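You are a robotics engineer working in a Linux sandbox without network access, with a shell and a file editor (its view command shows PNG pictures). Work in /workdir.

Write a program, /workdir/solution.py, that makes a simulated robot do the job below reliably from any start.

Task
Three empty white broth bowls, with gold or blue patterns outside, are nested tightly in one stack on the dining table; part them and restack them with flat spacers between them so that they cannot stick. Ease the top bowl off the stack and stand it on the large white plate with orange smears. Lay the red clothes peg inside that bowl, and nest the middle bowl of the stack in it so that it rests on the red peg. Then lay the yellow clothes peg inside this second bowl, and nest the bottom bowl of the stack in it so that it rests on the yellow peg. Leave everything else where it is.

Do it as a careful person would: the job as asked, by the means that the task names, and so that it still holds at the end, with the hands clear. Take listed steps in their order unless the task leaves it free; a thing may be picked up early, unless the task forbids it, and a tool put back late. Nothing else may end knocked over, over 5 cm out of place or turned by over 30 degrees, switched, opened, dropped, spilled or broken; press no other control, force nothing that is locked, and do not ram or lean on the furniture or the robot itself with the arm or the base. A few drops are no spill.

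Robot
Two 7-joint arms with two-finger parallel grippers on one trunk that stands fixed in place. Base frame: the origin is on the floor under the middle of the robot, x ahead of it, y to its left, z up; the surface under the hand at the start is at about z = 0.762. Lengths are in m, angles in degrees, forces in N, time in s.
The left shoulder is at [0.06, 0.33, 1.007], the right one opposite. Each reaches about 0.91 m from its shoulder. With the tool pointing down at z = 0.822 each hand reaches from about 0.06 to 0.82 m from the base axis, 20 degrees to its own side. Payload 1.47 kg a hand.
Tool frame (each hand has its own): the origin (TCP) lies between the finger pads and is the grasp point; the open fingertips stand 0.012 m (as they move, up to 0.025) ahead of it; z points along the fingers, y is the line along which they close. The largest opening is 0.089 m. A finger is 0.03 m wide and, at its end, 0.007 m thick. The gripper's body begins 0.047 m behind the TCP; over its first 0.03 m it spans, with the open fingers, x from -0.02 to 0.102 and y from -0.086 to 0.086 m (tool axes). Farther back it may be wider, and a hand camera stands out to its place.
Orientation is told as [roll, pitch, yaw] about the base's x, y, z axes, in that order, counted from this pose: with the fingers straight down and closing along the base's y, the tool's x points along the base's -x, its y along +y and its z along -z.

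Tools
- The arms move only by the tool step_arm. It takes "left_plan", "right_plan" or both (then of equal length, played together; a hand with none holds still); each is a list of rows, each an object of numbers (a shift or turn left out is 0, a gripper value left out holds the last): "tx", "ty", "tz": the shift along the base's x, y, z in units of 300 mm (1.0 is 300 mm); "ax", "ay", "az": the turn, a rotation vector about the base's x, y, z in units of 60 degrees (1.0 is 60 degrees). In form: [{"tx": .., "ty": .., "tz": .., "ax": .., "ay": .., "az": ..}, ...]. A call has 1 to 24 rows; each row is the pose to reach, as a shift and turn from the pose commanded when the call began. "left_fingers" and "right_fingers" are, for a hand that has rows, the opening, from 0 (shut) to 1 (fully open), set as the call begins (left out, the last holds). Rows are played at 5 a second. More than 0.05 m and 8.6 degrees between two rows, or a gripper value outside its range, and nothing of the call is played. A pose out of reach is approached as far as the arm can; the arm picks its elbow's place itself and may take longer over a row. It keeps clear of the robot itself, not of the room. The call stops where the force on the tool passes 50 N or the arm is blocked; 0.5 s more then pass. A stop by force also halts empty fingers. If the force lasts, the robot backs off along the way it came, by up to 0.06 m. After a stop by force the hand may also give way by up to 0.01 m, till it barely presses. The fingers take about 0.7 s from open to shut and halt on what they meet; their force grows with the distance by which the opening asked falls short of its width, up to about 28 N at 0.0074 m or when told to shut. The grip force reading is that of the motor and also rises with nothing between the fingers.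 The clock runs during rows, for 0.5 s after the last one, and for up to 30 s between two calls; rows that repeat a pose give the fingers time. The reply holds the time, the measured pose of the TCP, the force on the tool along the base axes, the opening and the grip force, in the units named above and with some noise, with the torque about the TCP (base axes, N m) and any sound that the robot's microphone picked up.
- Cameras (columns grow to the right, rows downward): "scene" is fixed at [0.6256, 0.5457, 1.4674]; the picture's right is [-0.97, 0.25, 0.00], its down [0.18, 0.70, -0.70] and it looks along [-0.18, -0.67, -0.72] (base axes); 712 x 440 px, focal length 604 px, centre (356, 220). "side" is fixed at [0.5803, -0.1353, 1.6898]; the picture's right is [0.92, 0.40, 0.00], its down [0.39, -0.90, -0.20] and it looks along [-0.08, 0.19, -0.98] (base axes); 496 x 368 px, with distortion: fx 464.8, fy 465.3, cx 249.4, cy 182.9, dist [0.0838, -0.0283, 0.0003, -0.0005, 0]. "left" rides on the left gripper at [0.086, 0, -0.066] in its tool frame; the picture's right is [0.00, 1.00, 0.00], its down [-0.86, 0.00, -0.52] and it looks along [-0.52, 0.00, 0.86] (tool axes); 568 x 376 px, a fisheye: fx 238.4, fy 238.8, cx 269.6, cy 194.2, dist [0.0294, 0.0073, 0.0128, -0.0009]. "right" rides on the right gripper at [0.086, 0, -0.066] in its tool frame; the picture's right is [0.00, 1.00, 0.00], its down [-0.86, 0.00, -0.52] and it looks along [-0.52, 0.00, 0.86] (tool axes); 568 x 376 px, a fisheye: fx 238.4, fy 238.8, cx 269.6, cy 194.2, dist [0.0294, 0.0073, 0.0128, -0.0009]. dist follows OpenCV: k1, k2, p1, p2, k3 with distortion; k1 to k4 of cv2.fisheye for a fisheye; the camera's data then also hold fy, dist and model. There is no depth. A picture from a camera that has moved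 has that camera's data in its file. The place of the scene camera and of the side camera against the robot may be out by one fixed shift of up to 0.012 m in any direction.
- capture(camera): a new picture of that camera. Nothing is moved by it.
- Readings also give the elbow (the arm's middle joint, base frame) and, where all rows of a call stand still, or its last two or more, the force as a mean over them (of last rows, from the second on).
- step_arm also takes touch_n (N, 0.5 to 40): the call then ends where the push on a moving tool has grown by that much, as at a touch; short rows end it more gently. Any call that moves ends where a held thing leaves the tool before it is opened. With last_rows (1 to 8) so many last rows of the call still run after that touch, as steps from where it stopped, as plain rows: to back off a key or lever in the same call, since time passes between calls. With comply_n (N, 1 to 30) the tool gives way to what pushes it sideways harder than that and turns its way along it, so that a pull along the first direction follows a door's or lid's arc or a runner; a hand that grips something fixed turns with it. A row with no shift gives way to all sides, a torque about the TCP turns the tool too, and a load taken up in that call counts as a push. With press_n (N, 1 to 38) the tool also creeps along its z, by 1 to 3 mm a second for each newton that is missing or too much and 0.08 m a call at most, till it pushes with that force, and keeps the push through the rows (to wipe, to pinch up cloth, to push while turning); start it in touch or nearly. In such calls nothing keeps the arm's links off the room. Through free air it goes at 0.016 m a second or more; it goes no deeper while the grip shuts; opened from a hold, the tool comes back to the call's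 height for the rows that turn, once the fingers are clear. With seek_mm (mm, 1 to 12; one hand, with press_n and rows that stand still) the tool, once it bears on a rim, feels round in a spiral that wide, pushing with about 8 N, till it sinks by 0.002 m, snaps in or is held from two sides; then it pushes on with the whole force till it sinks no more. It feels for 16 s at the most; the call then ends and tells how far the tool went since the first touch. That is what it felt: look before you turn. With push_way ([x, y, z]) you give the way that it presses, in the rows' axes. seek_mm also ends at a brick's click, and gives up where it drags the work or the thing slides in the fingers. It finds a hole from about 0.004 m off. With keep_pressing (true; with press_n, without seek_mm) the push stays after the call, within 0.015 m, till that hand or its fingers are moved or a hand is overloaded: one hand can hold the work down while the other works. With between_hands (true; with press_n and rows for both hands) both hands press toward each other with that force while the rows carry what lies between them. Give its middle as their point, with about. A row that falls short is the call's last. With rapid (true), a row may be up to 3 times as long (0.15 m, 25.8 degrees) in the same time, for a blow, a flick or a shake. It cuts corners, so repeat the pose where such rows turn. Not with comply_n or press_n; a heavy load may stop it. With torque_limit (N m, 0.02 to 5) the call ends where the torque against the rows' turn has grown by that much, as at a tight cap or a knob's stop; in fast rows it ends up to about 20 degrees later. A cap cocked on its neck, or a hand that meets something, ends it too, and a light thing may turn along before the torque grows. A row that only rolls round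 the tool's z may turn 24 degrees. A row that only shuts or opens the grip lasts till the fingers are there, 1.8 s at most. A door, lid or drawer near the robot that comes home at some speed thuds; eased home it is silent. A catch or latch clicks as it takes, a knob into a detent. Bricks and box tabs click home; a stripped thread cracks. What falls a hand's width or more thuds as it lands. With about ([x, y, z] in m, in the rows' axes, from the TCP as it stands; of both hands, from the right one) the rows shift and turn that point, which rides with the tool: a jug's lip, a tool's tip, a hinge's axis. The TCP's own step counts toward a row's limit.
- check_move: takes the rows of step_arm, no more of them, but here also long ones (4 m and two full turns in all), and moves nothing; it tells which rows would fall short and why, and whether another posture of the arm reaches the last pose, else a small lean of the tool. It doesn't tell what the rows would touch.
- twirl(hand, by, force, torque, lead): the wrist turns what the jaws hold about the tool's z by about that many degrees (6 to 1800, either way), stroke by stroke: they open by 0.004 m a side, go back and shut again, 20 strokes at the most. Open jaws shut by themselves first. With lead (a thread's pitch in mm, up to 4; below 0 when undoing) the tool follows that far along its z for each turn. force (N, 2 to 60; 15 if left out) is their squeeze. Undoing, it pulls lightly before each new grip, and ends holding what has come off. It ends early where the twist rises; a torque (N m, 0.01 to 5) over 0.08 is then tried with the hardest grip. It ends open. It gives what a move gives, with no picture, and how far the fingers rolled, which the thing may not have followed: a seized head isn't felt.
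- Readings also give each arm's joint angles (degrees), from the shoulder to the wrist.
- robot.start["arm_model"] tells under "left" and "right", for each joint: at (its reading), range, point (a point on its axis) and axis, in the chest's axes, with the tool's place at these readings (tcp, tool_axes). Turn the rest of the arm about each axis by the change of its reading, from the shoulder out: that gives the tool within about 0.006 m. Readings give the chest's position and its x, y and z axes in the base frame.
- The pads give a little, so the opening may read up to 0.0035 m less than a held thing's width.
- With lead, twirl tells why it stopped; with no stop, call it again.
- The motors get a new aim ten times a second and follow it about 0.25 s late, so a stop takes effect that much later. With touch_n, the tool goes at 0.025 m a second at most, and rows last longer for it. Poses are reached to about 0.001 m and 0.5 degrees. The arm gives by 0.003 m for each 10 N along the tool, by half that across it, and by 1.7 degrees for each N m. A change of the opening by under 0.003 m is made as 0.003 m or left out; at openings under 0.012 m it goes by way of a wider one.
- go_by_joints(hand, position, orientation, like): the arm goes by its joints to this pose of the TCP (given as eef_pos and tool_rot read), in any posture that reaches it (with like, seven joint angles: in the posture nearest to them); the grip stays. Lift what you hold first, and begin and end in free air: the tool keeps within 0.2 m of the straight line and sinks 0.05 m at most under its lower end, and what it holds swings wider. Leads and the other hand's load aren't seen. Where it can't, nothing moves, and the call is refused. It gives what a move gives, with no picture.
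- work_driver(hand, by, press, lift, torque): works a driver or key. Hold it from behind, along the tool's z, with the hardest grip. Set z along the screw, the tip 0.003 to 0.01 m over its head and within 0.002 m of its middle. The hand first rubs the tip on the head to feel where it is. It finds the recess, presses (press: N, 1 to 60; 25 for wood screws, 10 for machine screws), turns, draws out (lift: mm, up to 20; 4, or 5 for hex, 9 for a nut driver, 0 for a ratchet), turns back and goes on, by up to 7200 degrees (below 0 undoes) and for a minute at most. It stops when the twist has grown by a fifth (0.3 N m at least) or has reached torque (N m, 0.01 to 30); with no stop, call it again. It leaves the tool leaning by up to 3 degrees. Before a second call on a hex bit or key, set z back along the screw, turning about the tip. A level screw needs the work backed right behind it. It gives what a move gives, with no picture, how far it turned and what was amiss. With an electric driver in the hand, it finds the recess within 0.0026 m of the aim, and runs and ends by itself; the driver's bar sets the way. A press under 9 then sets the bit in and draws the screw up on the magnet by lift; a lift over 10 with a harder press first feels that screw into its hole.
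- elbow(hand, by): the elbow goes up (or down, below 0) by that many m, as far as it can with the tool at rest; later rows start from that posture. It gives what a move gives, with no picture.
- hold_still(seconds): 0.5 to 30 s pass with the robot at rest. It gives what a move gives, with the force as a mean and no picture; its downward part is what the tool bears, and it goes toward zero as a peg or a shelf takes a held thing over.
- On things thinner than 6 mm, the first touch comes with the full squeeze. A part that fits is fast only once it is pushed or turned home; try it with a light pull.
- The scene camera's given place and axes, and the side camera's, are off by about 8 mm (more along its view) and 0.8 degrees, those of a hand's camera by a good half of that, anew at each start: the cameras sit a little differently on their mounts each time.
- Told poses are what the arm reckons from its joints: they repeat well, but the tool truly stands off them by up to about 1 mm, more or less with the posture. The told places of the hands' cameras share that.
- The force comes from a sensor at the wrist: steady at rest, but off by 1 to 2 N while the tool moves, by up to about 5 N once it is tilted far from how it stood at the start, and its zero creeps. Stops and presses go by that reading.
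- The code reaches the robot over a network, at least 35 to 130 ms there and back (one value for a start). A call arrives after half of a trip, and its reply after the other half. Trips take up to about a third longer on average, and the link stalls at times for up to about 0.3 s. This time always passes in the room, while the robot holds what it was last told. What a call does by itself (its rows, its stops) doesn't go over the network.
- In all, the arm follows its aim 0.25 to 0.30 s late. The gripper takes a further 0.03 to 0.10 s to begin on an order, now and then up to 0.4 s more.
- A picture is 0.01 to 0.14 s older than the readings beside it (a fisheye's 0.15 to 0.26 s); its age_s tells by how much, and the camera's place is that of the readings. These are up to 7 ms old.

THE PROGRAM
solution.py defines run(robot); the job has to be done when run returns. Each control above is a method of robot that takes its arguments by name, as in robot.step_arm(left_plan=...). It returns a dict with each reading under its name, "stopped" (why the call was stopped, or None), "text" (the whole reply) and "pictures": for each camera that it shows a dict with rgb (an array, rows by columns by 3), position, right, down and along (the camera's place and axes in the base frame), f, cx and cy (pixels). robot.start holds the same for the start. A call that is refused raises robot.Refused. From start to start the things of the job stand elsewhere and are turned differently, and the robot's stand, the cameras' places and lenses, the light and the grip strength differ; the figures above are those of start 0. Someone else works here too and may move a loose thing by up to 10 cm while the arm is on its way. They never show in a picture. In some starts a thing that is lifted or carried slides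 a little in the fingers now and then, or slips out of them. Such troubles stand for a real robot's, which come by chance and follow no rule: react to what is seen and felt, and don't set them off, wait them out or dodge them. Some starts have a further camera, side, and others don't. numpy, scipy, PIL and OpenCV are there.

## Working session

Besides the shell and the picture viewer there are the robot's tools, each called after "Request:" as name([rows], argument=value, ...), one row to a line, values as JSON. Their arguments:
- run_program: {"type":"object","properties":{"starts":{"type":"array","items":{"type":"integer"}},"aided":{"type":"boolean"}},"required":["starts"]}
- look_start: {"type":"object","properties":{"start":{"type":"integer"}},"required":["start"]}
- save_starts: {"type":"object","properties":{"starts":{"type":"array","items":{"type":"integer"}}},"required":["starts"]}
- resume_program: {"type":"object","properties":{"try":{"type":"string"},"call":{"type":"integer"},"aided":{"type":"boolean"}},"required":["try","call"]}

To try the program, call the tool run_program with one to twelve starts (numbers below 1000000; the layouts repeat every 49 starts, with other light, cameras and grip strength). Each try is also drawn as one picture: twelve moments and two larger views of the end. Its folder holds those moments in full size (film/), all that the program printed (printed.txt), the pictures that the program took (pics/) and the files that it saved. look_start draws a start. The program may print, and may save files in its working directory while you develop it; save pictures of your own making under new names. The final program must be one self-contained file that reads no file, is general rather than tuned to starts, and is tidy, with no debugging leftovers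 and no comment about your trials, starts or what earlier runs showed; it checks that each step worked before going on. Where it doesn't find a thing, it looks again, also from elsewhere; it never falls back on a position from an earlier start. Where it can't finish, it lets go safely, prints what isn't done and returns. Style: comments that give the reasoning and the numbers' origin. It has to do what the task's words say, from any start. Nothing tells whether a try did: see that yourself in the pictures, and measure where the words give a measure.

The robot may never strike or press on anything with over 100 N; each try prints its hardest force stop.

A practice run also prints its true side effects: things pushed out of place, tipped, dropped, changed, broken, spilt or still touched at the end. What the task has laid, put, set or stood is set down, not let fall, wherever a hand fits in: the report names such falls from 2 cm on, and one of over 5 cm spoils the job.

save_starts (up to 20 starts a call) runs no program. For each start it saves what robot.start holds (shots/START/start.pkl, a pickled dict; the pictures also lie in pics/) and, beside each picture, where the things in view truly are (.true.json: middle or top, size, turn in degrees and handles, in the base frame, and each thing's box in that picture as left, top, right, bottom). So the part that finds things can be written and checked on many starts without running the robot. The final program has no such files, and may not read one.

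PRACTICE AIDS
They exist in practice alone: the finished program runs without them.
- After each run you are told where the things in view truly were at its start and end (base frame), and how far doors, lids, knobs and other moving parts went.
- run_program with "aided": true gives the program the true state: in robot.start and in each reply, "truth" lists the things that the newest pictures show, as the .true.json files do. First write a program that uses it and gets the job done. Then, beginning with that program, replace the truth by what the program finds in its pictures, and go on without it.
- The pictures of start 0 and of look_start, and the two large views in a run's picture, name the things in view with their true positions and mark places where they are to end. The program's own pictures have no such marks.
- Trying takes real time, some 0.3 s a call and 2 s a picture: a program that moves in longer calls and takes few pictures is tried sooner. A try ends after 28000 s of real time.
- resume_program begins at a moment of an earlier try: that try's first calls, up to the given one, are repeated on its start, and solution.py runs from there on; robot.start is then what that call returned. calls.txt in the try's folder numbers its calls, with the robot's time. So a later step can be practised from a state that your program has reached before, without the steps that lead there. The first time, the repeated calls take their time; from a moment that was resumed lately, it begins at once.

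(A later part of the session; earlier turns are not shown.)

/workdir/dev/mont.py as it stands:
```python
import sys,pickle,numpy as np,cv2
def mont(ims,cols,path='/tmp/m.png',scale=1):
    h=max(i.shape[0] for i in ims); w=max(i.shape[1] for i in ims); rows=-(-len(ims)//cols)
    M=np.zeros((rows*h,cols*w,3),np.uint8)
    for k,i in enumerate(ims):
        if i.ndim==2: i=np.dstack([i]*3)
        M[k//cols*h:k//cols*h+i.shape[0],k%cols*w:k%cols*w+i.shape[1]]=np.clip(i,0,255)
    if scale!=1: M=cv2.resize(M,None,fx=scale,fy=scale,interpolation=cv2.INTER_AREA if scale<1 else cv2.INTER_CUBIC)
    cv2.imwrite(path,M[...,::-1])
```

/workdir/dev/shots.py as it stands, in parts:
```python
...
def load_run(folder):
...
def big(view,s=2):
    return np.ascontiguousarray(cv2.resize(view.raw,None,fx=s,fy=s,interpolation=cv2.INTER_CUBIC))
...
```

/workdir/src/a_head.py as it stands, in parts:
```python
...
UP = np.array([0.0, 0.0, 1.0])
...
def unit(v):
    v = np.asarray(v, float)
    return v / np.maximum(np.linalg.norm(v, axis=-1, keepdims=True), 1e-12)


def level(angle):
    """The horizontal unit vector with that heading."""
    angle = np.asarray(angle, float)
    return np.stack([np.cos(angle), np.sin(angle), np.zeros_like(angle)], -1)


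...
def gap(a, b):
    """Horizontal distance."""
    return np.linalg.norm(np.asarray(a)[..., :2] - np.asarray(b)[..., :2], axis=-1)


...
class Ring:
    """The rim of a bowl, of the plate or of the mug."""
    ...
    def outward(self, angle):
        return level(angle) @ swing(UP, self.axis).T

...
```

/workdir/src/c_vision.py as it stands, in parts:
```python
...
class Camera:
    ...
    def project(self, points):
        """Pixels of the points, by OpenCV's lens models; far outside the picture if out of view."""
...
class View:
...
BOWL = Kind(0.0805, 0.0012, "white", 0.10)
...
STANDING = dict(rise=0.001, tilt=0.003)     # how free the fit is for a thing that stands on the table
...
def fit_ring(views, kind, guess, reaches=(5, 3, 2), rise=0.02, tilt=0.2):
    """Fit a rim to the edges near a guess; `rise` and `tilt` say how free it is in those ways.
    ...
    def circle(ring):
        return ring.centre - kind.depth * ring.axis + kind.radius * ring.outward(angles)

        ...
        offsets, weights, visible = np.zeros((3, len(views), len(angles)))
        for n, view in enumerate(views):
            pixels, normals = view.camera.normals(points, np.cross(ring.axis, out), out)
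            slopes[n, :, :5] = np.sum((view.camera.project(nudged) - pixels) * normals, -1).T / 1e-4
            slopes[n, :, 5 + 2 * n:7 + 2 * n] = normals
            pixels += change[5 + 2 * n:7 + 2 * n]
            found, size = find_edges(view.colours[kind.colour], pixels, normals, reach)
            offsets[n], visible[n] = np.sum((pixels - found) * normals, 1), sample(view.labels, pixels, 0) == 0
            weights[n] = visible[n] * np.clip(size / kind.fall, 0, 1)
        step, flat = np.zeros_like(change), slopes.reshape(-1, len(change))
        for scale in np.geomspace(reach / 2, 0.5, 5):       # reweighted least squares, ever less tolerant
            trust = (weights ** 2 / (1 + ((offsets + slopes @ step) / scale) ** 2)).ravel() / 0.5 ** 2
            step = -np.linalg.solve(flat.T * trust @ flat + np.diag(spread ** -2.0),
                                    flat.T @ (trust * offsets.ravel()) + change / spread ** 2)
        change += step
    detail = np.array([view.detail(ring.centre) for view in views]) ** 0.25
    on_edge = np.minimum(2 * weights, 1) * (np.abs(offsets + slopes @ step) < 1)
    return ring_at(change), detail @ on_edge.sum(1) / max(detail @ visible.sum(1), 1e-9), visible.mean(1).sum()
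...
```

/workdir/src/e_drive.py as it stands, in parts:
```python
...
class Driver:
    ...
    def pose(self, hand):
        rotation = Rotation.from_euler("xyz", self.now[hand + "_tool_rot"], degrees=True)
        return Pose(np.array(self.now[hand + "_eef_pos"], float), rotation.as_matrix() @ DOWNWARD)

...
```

```bash
cd /workdir; cut -c1-260 runs/014_start13/log.txt | grep -v "^       [ry]" | tail -28 | sed 's/ plate e.*|/ |/; s/L\[560.*//'
```

```text
 390 MOVE PEG step 3
       pinch l c0.2 cl24 lean4 w40 at[425,10,788] h352 l4 a0
 416   touch 0.8 F [-0.1 -0.1  1. ] w 0.0395
 419   taken w 0.0141 B[562,106,802]t0 B[564,107,825]t2 B[539,-120,798]t0 P[562,106,784]h156t2 P[431,10,767]h172t2 
       to l c0.3 cl15 lean4 w24 at[563,108,827]
 424   carried z 0.91 w 0.0141 B[562,106,802]t0 B[564,107,825]t2 B[539,-120,798]t0 P[562,106,784]h156t2 P[567,110,887]h22t2 
 426   fit #60 e[-0.0,-0.7,-0.2]t1.5/2 s0.90 v1.72
 432   touch 6.0 F [-0.2 -0.4  1.1] w 0.0141
 462 SCENE #61+6 e[-0.3,-0.6,-0.5]t0.4/0 e[-0.1,0.8,-0.3]t2.0/2 | B[562,106,802]t0 B[564,107,825]t2 B[539,-120,798]t0 P[562,106,784]h156t2 P[567,111,805]h21t6 
 462 MOVE BOWL step 4
       plan r c1.0 cl24 lean20 w27 at[539,-200,844] -90.0 (np.int64(1), 0.015)
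 481   fit #67 e[-0.4,0.6,-0.4]t1.3/0 s0.60 v0.88
 481 TROUBLE the bowl is no longer where it was seen | B[562,106,802]t0 B[564,107,825]t2 B[539,-120,798]t0 P[562,106,784]h156t2 P[567,111,805]h21t6 
 509 SCENE #68+6 e[-0.3,-0.4,-0.5]t0.3/0 e[-0.1,0.8,-0.3]t2.0/2 | B[562,106,802]t0 B[564,107,825]t2 B[539,-120,798]t0 P[562,106,784]h156t2 P[567,111,805]h21t6 
 509 MOVE BOWL step 4
       plan r c1.0 cl24 lean20 w27 at[539,-200,843] -90.0 (np.int64(1), 0.015)
 526   fit #74 e[-1.1,0.8,0.2]t0.6/0 s0.84 v0.88
 530   fit #75 e[-1.5,0.6,0.5]t0.6/0 s0.80 v0.84
 537   taken w 0.0076 F [ 0.   0.4 -3.3]
 538   fit #76 e[-1.4,0.4,-0.0]t1.7/1 s0.87 v0.76
       to r c0.0 cl24 lean18 w27 at[567,29,893]
 545   carried z 0.9582 w 0.0076 B[562,106,802]t0 B[564,107,825]t2 B[567,109,913]t1 P[562,106,784]h156t2 P[567,111,805]h21t6 
 546   fit #77 e[-1.8,-0.0,0.0]t0.5/1 s0.88 v0.74
 548   fit #78 e[-0.7,1.5,-2.4]t2.0/2 s0.82 v1.00
 552   fit #79 e[-1.8,0.4,-0.4]t0.1/1 s0.88 v0.76
 556   touch 2.9 F [ 0.4 -0.3 -2.3] w 0.0076
 587 SCENE #80+6 e[-0.5,0.6,-0.0]t5.1/5 | B[562,106,802]t0 B[564,107,825]t2 B[565,110,845]t5 P[562,106,784]h156t2 P[567,108,805]h23t5 
 587 END 590s real B[562,106,802]t0 B[564,107,825]t2 B[565,110,845]t5 P[562,106,784]h156t2 P[567,108,805]h23t5 
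```

View /workdir/runs/014_start13/film.png

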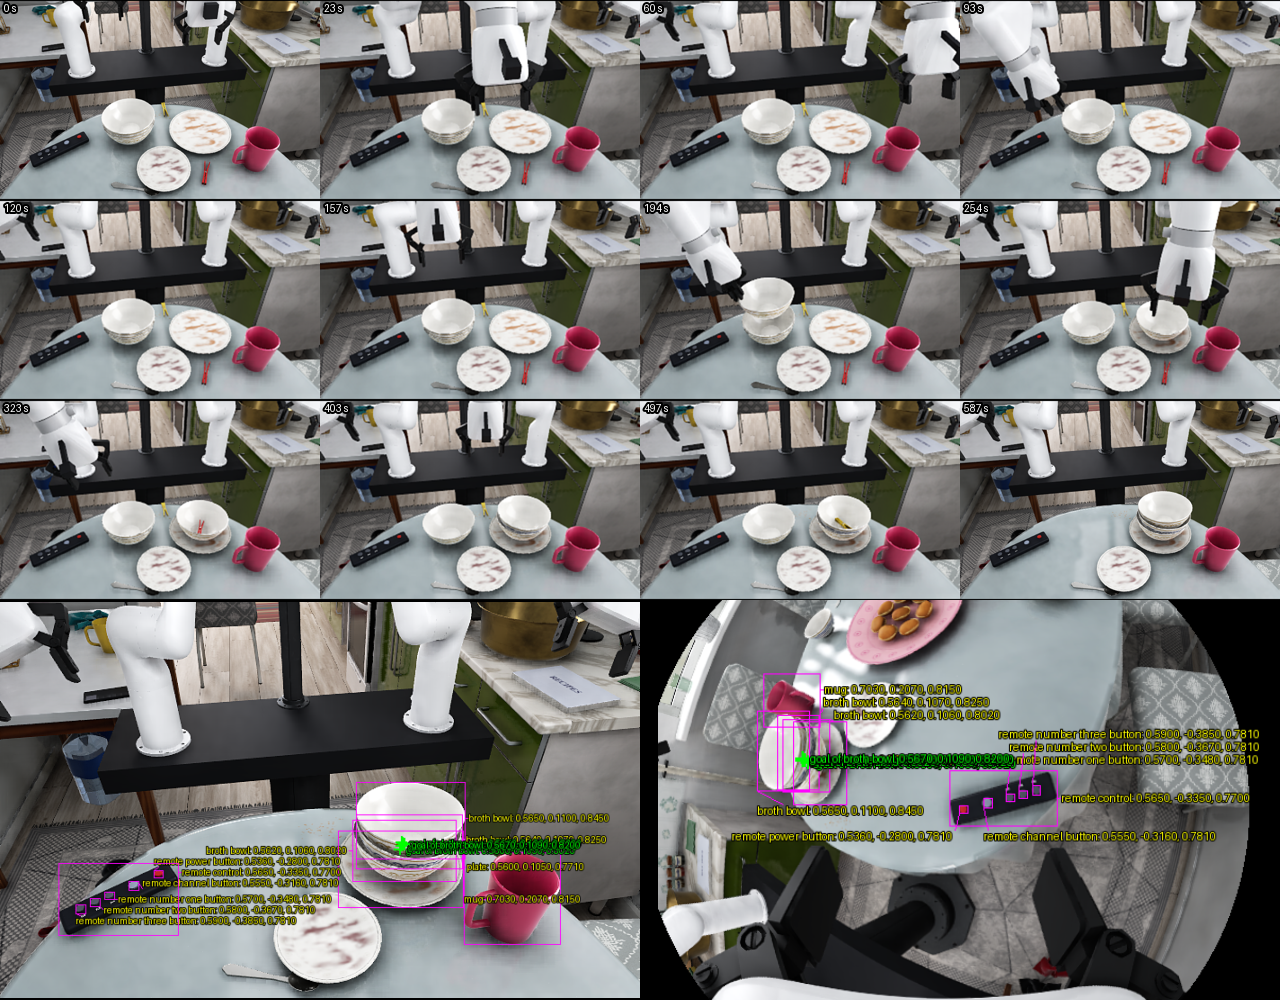

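```bash
cd /workdir && cat > dev/close.py <<'EOF'
import sys; sys.path.insert(0,'/workdir/dev')
import shots
from shots import *
def cases(pattern):
    out=[]
    for run in sorted(glob.glob(pattern)):
        if not os.path.exists(run+'/shots.pkl'): continue
        D,view,n=load_run(run)
        for k,v in enumerate(D['views']):
            h=v['hand']; w=v['now'][h+'_width']; at=np.array(v['now'][h+'_eef_pos'])
            if v['tag']=='tour' or w>0.03 or 0.012<w<0.02: continue
            B=[b for b in v['now']['truth'] if b['name']=='broth bowl']
            b=min(B,key=lambda b:abs(gap(b['centre'],at)-0.08)+0.5*abs(b['centre'][2]+0.05-at[2]))
            if abs(gap(b['centre'],at)-0.085)>0.02: continue
            out.append((run[5:],k,'held' if w<0.012 else 'pre',view(k),b))
    return out
EOF
cat > /tmp/a.py <<'EOF'
import sys; sys.path.insert(0,'/workdir/dev')
from close import *
C=cases('runs/01[34]*'); print(len(C))
import vis
def measure(k,lo):
    return lambda r,g,b: np.log((g+b)/2+20)-k*np.clip(np.log((b+15)/(r+15)),lo,0.4)
rng=np.random.default_rng(0)
for k,near in ((0,9),(1.5,9),(3,9),(0,0.1),(1.5,0.1),(3,0.1),(1.5,0.25),(1.5,-0.1)):
    R={'pre':[],'held':[]}
    for run,n,kind,v,b in C:
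        v.colours['white']=measure(k,-0.12)(*np.moveaxis(v.rgb,-1,0))
        c=np.array(b['centre']); r=Ring(c+0.0365*UP); v.labels=v.robot.copy()
        a=np.linspace(0,2*np.pi,360); out=r.outward(a); P=r.centre+0.08*out; nrm=np.cos(0.3)*out-np.sin(0.3)*UP
        for p in v.camera.project(P[np.sum(nrm*unit(v.camera.at-P),1)>near]): cv2.circle(v.labels,tuple(np.rint(p).astype(int)),14,255,-1)
        g=Ring(r.centre+rng.normal(size=3)*[0.0015,0.0015,0.0007])
        f,s,vis_=fit_ring([v],BOWL,g,(9,5,3,2),*((0.002,0.02) if kind=='pre' else (0.005,0.05)))
        R[kind].append([*(1000*(f.centre-0.0365*f.axis-c)),np.degrees(f.tilt)-b['tilt'],s,vis_])
    for kind,A in R.items():
        A=np.array(A); print(k,near,kind,len(A),'mean',A.mean(0),'sd',A.std(0)[:4],'max',np.abs(A[:,:4]).max(0),'support',np.sort(A[:,4])[[0,1,2,5,8]])
EOF
python /tmp/a.py
```

```text
83
0 9 pre 50 mean [-0.94  1.06 -0.55  0.85  0.75  0.88] sd [0.47 0.89 0.61 0.74] max [1.71 3.26 1.86 4.39] support [0.32 0.35 0.56 0.59 0.68]
0 9 held 33 mean [-0.86 -0.7   0.17 -0.14  0.86  0.76] sd [0.84 2.59 1.39 0.67] max [1.84 8.27 4.9  1.34] support [0.72 0.75 0.76 0.77 0.8 ]
1.5 9 pre 50 mean [-0.55  0.65 -0.54  1.01  0.72  0.88] sd [0.8  1.45 0.92 0.58] max [3.19 7.65 3.73 2.42] support [0.5  0.5  0.54 0.57 0.58]
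1.5 9 held 33 mean [-0.82 -0.8   0.24 -0.08  0.84  0.76] sd [0.78 2.21 1.2  0.69] max [1.88 5.92 3.11 1.64] support [0.58 0.71 0.74 0.76 0.77]
3 9 pre 50 mean [-0.57  0.73 -0.93  1.43  0.71  0.88] sd [0.63 0.75 0.74 0.48] max [1.74 2.65 2.47 2.31] support [0.49 0.51 0.52 0.56 0.59]
3 9 held 33 mean [-0.6  -1.22  0.35 -0.1   0.81  0.76] sd [0.78 1.92 1.08 0.74] max [1.81 5.67 2.63 1.82] support [0.56 0.66 0.67 0.73 0.78]
0 0.1 pre 50 mean [-1.06  1.65 -0.18  0.45  0.79  0.67] sd [0.7  0.75 0.72 0.31] max [2.7  3.02 1.62 0.94] support [0.53 0.53 0.55 0.65 0.67]
0 0.1 held 33 mean [-1.16  0.57  0.05 -0.03  0.94  0.6 ] sd [0.55 1.72 0.73 0.57] max [2.01 7.85 2.36 1.88] support [0.75 0.75 0.78 0.92 0.94]
1.5 0.1 pre 50 mean [-0.93  1.44  0.01  0.41  0.79  0.67] sd [0.65 0.67 0.69 0.36] max [1.98 2.83 1.58 0.94] support [0.52 0.54 0.54 0.63 0.65]
1.5 0.1 held 33 mean [-1.21  0.9  -0.01 -0.03  0.94  0.6 ] sd [0.54 1.4  0.79 0.49] max [2.1  3.57 2.16 1.35] support [0.72 0.72 0.76 0.91 0.94]
3 0.1 pre 50 mean [-0.87  1.36  0.09  0.4   0.8   0.67] sd [0.68 0.73 0.68 0.41] max [2.11 3.58 1.6  1.12] support [0.55 0.57 0.58 0.64 0.65]
3 0.1 held 33 mean [-0.72  0.25  0.13  0.06  0.92  0.61] sd [1.48 1.93 0.81 0.54] max [4.74 5.11 2.   1.56] support [0.63 0.66 0.72 0.74 0.93]
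1.5 0.25 pre 50 mean [-0.67  1.   -0.38  0.79  0.73  0.81] sd [0.71 0.79 0.72 0.36] max [2.36 2.61 1.9  1.73] support [0.55 0.55 0.56 0.58 0.63]
1.5 0.25 held 33 mean [-0.82 -0.43  0.37  0.08  0.88  0.67] sd [0.79 1.8  1.11 0.55] max [1.94 4.92 3.65 1.64] support [0.65 0.69 0.69 0.83 0.84]
1.5 -0.1 pre 50 mean [-0.81  1.   -0.07  0.5   0.82  0.56] sd [0.9  0.88 0.66 0.36] max [2.52 3.   1.76 1.05] support [0.54 0.56 0.56 0.65 0.66]
1.5 -0.1 held 33 mean [-0.8   0.51 -0.01 -0.01  0.95  0.53] sd [1.11 0.94 0.59 0.68] max [3.01 2.8  1.64 2.62] support [0.63 0.72 0.73 0.94 0.96]
```

```bash
cd /workdir && cat > /tmp/a.py <<'EOF'
import sys; sys.path.insert(0,'/workdir/dev')
from close import *
C=[c for c in cases('runs/01[34]*') if c[2]=='held']
def measure(k,lo):
    return lambda r,g,b: np.log((g+b)/2+20)-k*np.clip(np.log((b+15)/(r+15)),lo,0.4)
def prep(v,r,k,near):
    v.colours['white']=measure(k,-0.12)(*np.moveaxis(v.rgb,-1,0)); v.labels=v.robot.copy()
    a=np.linspace(0,2*np.pi,360); out=r.outward(a); P=r.centre+0.08*out; nrm=np.cos(0.3)*out-np.sin(0.3)*UP
    if np.linalg.norm(v.camera.at-r.centre)<0.25:
        for p in v.camera.project(P[np.sum(nrm*unit(v.camera.at-P),1)>near]): cv2.circle(v.labels,tuple(np.rint(p).astype(int)),14,255,-1)
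rng=np.random.default_rng(0); other={}
for i,(run,n,kind,v,b) in enumerate(C):
    if i%3==1: other[i]=load_run('runs/'+run)[1](n+1)
for k,near in ((0,9),(1.5,9),(0,0.1),(1.5,0.1)):
    R={}
    for i,(run,n,kind,v,b) in enumerate(C):
      for rep in range(3):
        c=np.array(b['centre']); r=Ring(c+0.0365*UP); prep(v,r,k,near)
        g=Ring(r.centre+rng.normal(size=3)*[0.0015,0.0015,0.0007])
        for name,V in [(str(i%3),[v])]+([('two',[v,other[i]])] if i in other else []):
            for w in V[1:]: prep(w,r,k,near)
            f,s,vis_=fit_ring(V,BOWL,g,(8,5,3,2),0.005,0.05)
            R.setdefault(name,[]).append([*(1000*(f.centre-0.0365*f.axis-c)),np.degrees(f.tilt)-b['tilt'],s,vis_])
    for kind,A in R.items():
        A=np.array(A); print(k,near,kind,len(A),'mean',A.mean(0),'sd',A.std(0)[:4],'max',np.abs(A[:,:4]).max(0),'support',np.sort(A[:,4])[[0,3,6]])
EOF
python /tmp/a.py
```

```text
0 9 0 33 mean [-0.94  0.01 -0.02  0.34  0.83  0.76] sd [0.79 1.4  0.74 0.59] max [1.82 3.48 1.41 1.2 ] support [0.66 0.74 0.77]
0 9 1 33 mean [-0.87 -0.08  0.03 -0.48  0.88  0.76] sd [0.63 1.57 1.16 0.4 ] max [1.8  5.51 2.87 1.06] support [0.71 0.77 0.85]
0 9 two 33 mean [-0.67  0.41 -0.17 -0.39  0.83  1.7 ] sd [0.58 0.62 0.66 0.23] max [1.69 1.4  1.69 0.96] support [0.67 0.81 0.82]
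0 9 2 33 mean [-0.98 -0.53 -0.17 -0.44  0.9   0.76] sd [0.53 2.23 1.01 0.55] max [1.84 7.94 3.05 1.05] support [0.76 0.82 0.88]
1.5 9 0 33 mean [-0.8  -0.15  0.12  0.37  0.8   0.76] sd [0.98 1.28 0.8  0.81] max [2.96 3.66 1.46 2.38] support [0.55 0.7  0.74]
1.5 9 1 33 mean [-0.75 -0.73  0.36 -0.36  0.87  0.76] sd [0.74 2.23 1.39 0.54] max [1.9  6.47 3.25 1.11] support [0.56 0.79 0.85]
1.5 9 two 33 mean [-0.69  0.73 -0.12 -0.31  0.81  1.71] sd [0.66 0.95 0.72 0.32] max [1.68 3.32 1.73 0.98] support [0.66 0.75 0.77]
1.5 9 2 33 mean [-0.68 -1.41  0.05 -0.36  0.86  0.76] sd [0.82 2.81 1.26 0.62] max [ 1.81 10.62  3.54  1.51] support [0.73 0.75 0.78]
0 0.1 0 33 mean [-1.28  1.32 -0.19  0.26  0.88  0.59] sd [0.59 1.05 0.45 0.65] max [2.06 3.22 1.17 1.39] support [0.73 0.76 0.78]
0 0.1 1 33 mean [-1.13  0.69  0.21 -0.28  0.98  0.6 ] sd [0.49 0.8  0.78 0.24] max [1.94 2.66 1.6  0.74] support [0.93 0.95 0.96]
0 0.1 two 33 mean [-0.9   1.04  0.01 -0.18  0.9   1.53] sd [0.53 0.76 0.57 0.28] max [1.78 2.76 1.3  0.75] support [0.85 0.87 0.88]
0 0.1 2 33 mean [-1.26  0.91 -0.25 -0.17  0.98  0.6 ] sd [0.41 0.77 0.51 0.19] max [1.98 2.44 0.96 0.61] support [0.95 0.96 0.96]
1.5 0.1 0 33 mean [-1.2   1.22 -0.11  0.24  0.86  0.6 ] sd [0.7  1.1  0.44 0.63] max [2.06 3.22 1.05 1.34] support [0.72 0.72 0.72]
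1.5 0.1 1 33 mean [-0.91  0.09  0.42 -0.19  0.96  0.6 ] sd [0.9  1.42 0.96 0.3 ] max [3.41 3.2  2.32 0.73] support [0.58 0.93 0.96]
1.5 0.1 two 33 mean [-0.91  1.18  0.05 -0.1   0.87  1.54] sd [0.53 0.89 0.55 0.33] max [1.9  2.67 1.09 0.59] support [0.79 0.8  0.84]
1.5 0.1 2 33 mean [-1.23  0.83 -0.21 -0.12  0.98  0.6 ] sd [0.42 1.29 0.61 0.26] max [1.98 3.57 1.19 0.6 ] support [0.95 0.96 0.96]
```

```bash
cd /workdir && python - <<'EOF'
def sub(path,old,new):
    s=open(path).read(); assert s.count(old)==1,(path,old[:60],s.count(old)); open(path,'w').write(s.replace(old,new))
sub('src/c_vision.py','''            weights[n] = visible[n] * np.clip(size / kind.fall, 0, 1)
''','''            if kind is BOWL and np.linalg.norm(view.camera.at - ring.centre) < 0.25:
                # Close up, the patterned outer wall shows under the near side of the rim and misleads.
                visible[n] *= np.sum(unit(view.camera.at - points) * (out - 0.3 * ring.axis), 1) < 0.03
            weights[n] = visible[n] * np.clip(size / kind.fall, 0, 1)
''')
EOF
cat > /tmp/a.py <<'EOF'
import sys; sys.path.insert(0,'/workdir/dev')
from close import *
C=cases('runs/01[34]*'); rng=np.random.default_rng(0)
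T,F,H=[],[],[]
for run,n,kind,v,b in C:
    c=np.array(b['centre']); r=Ring(c+0.0365*UP)
    for rep in range(3):
        g=Ring(r.centre+rng.normal(size=3)*[0.0012,0.0012,0.0005])
        if kind=='pre':
            f,s,vis_=fit_ring([v],BOWL,g,(6,4,2),**STANDING); T.append([*(1000*(f.centre-r.centre)),1000*gap(f.centre,g.centre),s,vis_])
            for dist in (0.008,0.015,0.03,0.06,0.09):
                g=Ring(r.centre+dist*level(rng.uniform(0,7))); f,s,_=fit_ring([v],BOWL,g,(6,4,2),**STANDING); F.append([dist,1000*gap(f.centre,g.centre),s])
        else:
            f,s,vis_=fit_ring([v],BOWL,g,(8,5,3,2),0.005,0.05); H.append([*(1000*(f.centre-0.0365*f.axis-c)),np.degrees(f.tilt)-b['tilt'],s,vis_])
for A in (T,H):
    A=np.array(A); print('mean',A.mean(0),'sd',A.std(0)[:4],'max',np.abs(A[:,:4]).max(0),'support',np.sort(A[:,4])[[0,3,6,9,15]])
F=np.array(F)
for dist in np.unique(F[:,0]):
    A=F[F[:,0]==dist]; A2=A[A[:,1]<5]; print(dist,len(A),len(A2),np.sort(A2[:,2])[::-1][[0,2,5,10]] if len(A2)>10 else A2[:,2])
EOF
python /tmp/a.py
```

```text
mean [-0.83  1.45  0.    2.46  0.77  0.67] sd [0.67 0.96 0.57 1.21] max [2.39 3.46 1.69 5.45] support [0.51 0.52 0.54 0.55 0.62]
mean [-1.19  0.89 -0.03 -0.09  0.95  0.59] sd [0.57 0.85 0.57 0.44] max [2.02 4.57 1.6  1.17] support [0.72 0.75 0.78 0.79 0.92]
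0.008 150 19 [0.82 0.7  0.66 0.54]
0.015 150 47 [0.53 0.46 0.3  0.23]
0.03 150 95 [0.34 0.31 0.26 0.24]
0.06 150 97 [0.33 0.26 0.24 0.22]
0.09 150 70 [0.36 0.31 0.25 0.22]
```

```bash
cd /workdir && cat > /tmp/a.py <<'EOF'
import sys; sys.path.insert(0,'/workdir/dev')
from shots import *
ims=[]
for run in sorted(glob.glob('runs/01[34]*')):
    D,view,n=load_run(run)
    for k,v in enumerate(D['views']):
        h=v['hand']; w=v['now'][h+'_width']
        if v['tag']!='tour' and 0.012<w<0.02:
            V=view(k); im=big(V,1.5); P=min([b for b in V.truth if b['name']=='clothes peg'],key=lambda b:np.linalg.norm(b['centre']-V.pose.at))
            d=level(np.radians(P['yaw']+90))
            for e in (-0.036,0,0.036): cv2.circle(im,tuple(np.rint(1.5*V.camera.project(P['centre']+e*d)).astype(int)),3,(0,0,255),-1)
            ims.append(im[100:564,250:600]); print(run,k,P['tilt'])
mont(ims,5)
EOF
python /tmp/a.py
```

```text
runs/013_start1 24 6
runs/013_start3 18 1
runs/013_start3 38 8
runs/014_start13 39 0
runs/014_start13 59 2
runs/014_start22 30 3
runs/014_start4 60 6
runs/014_start4 80 2
```

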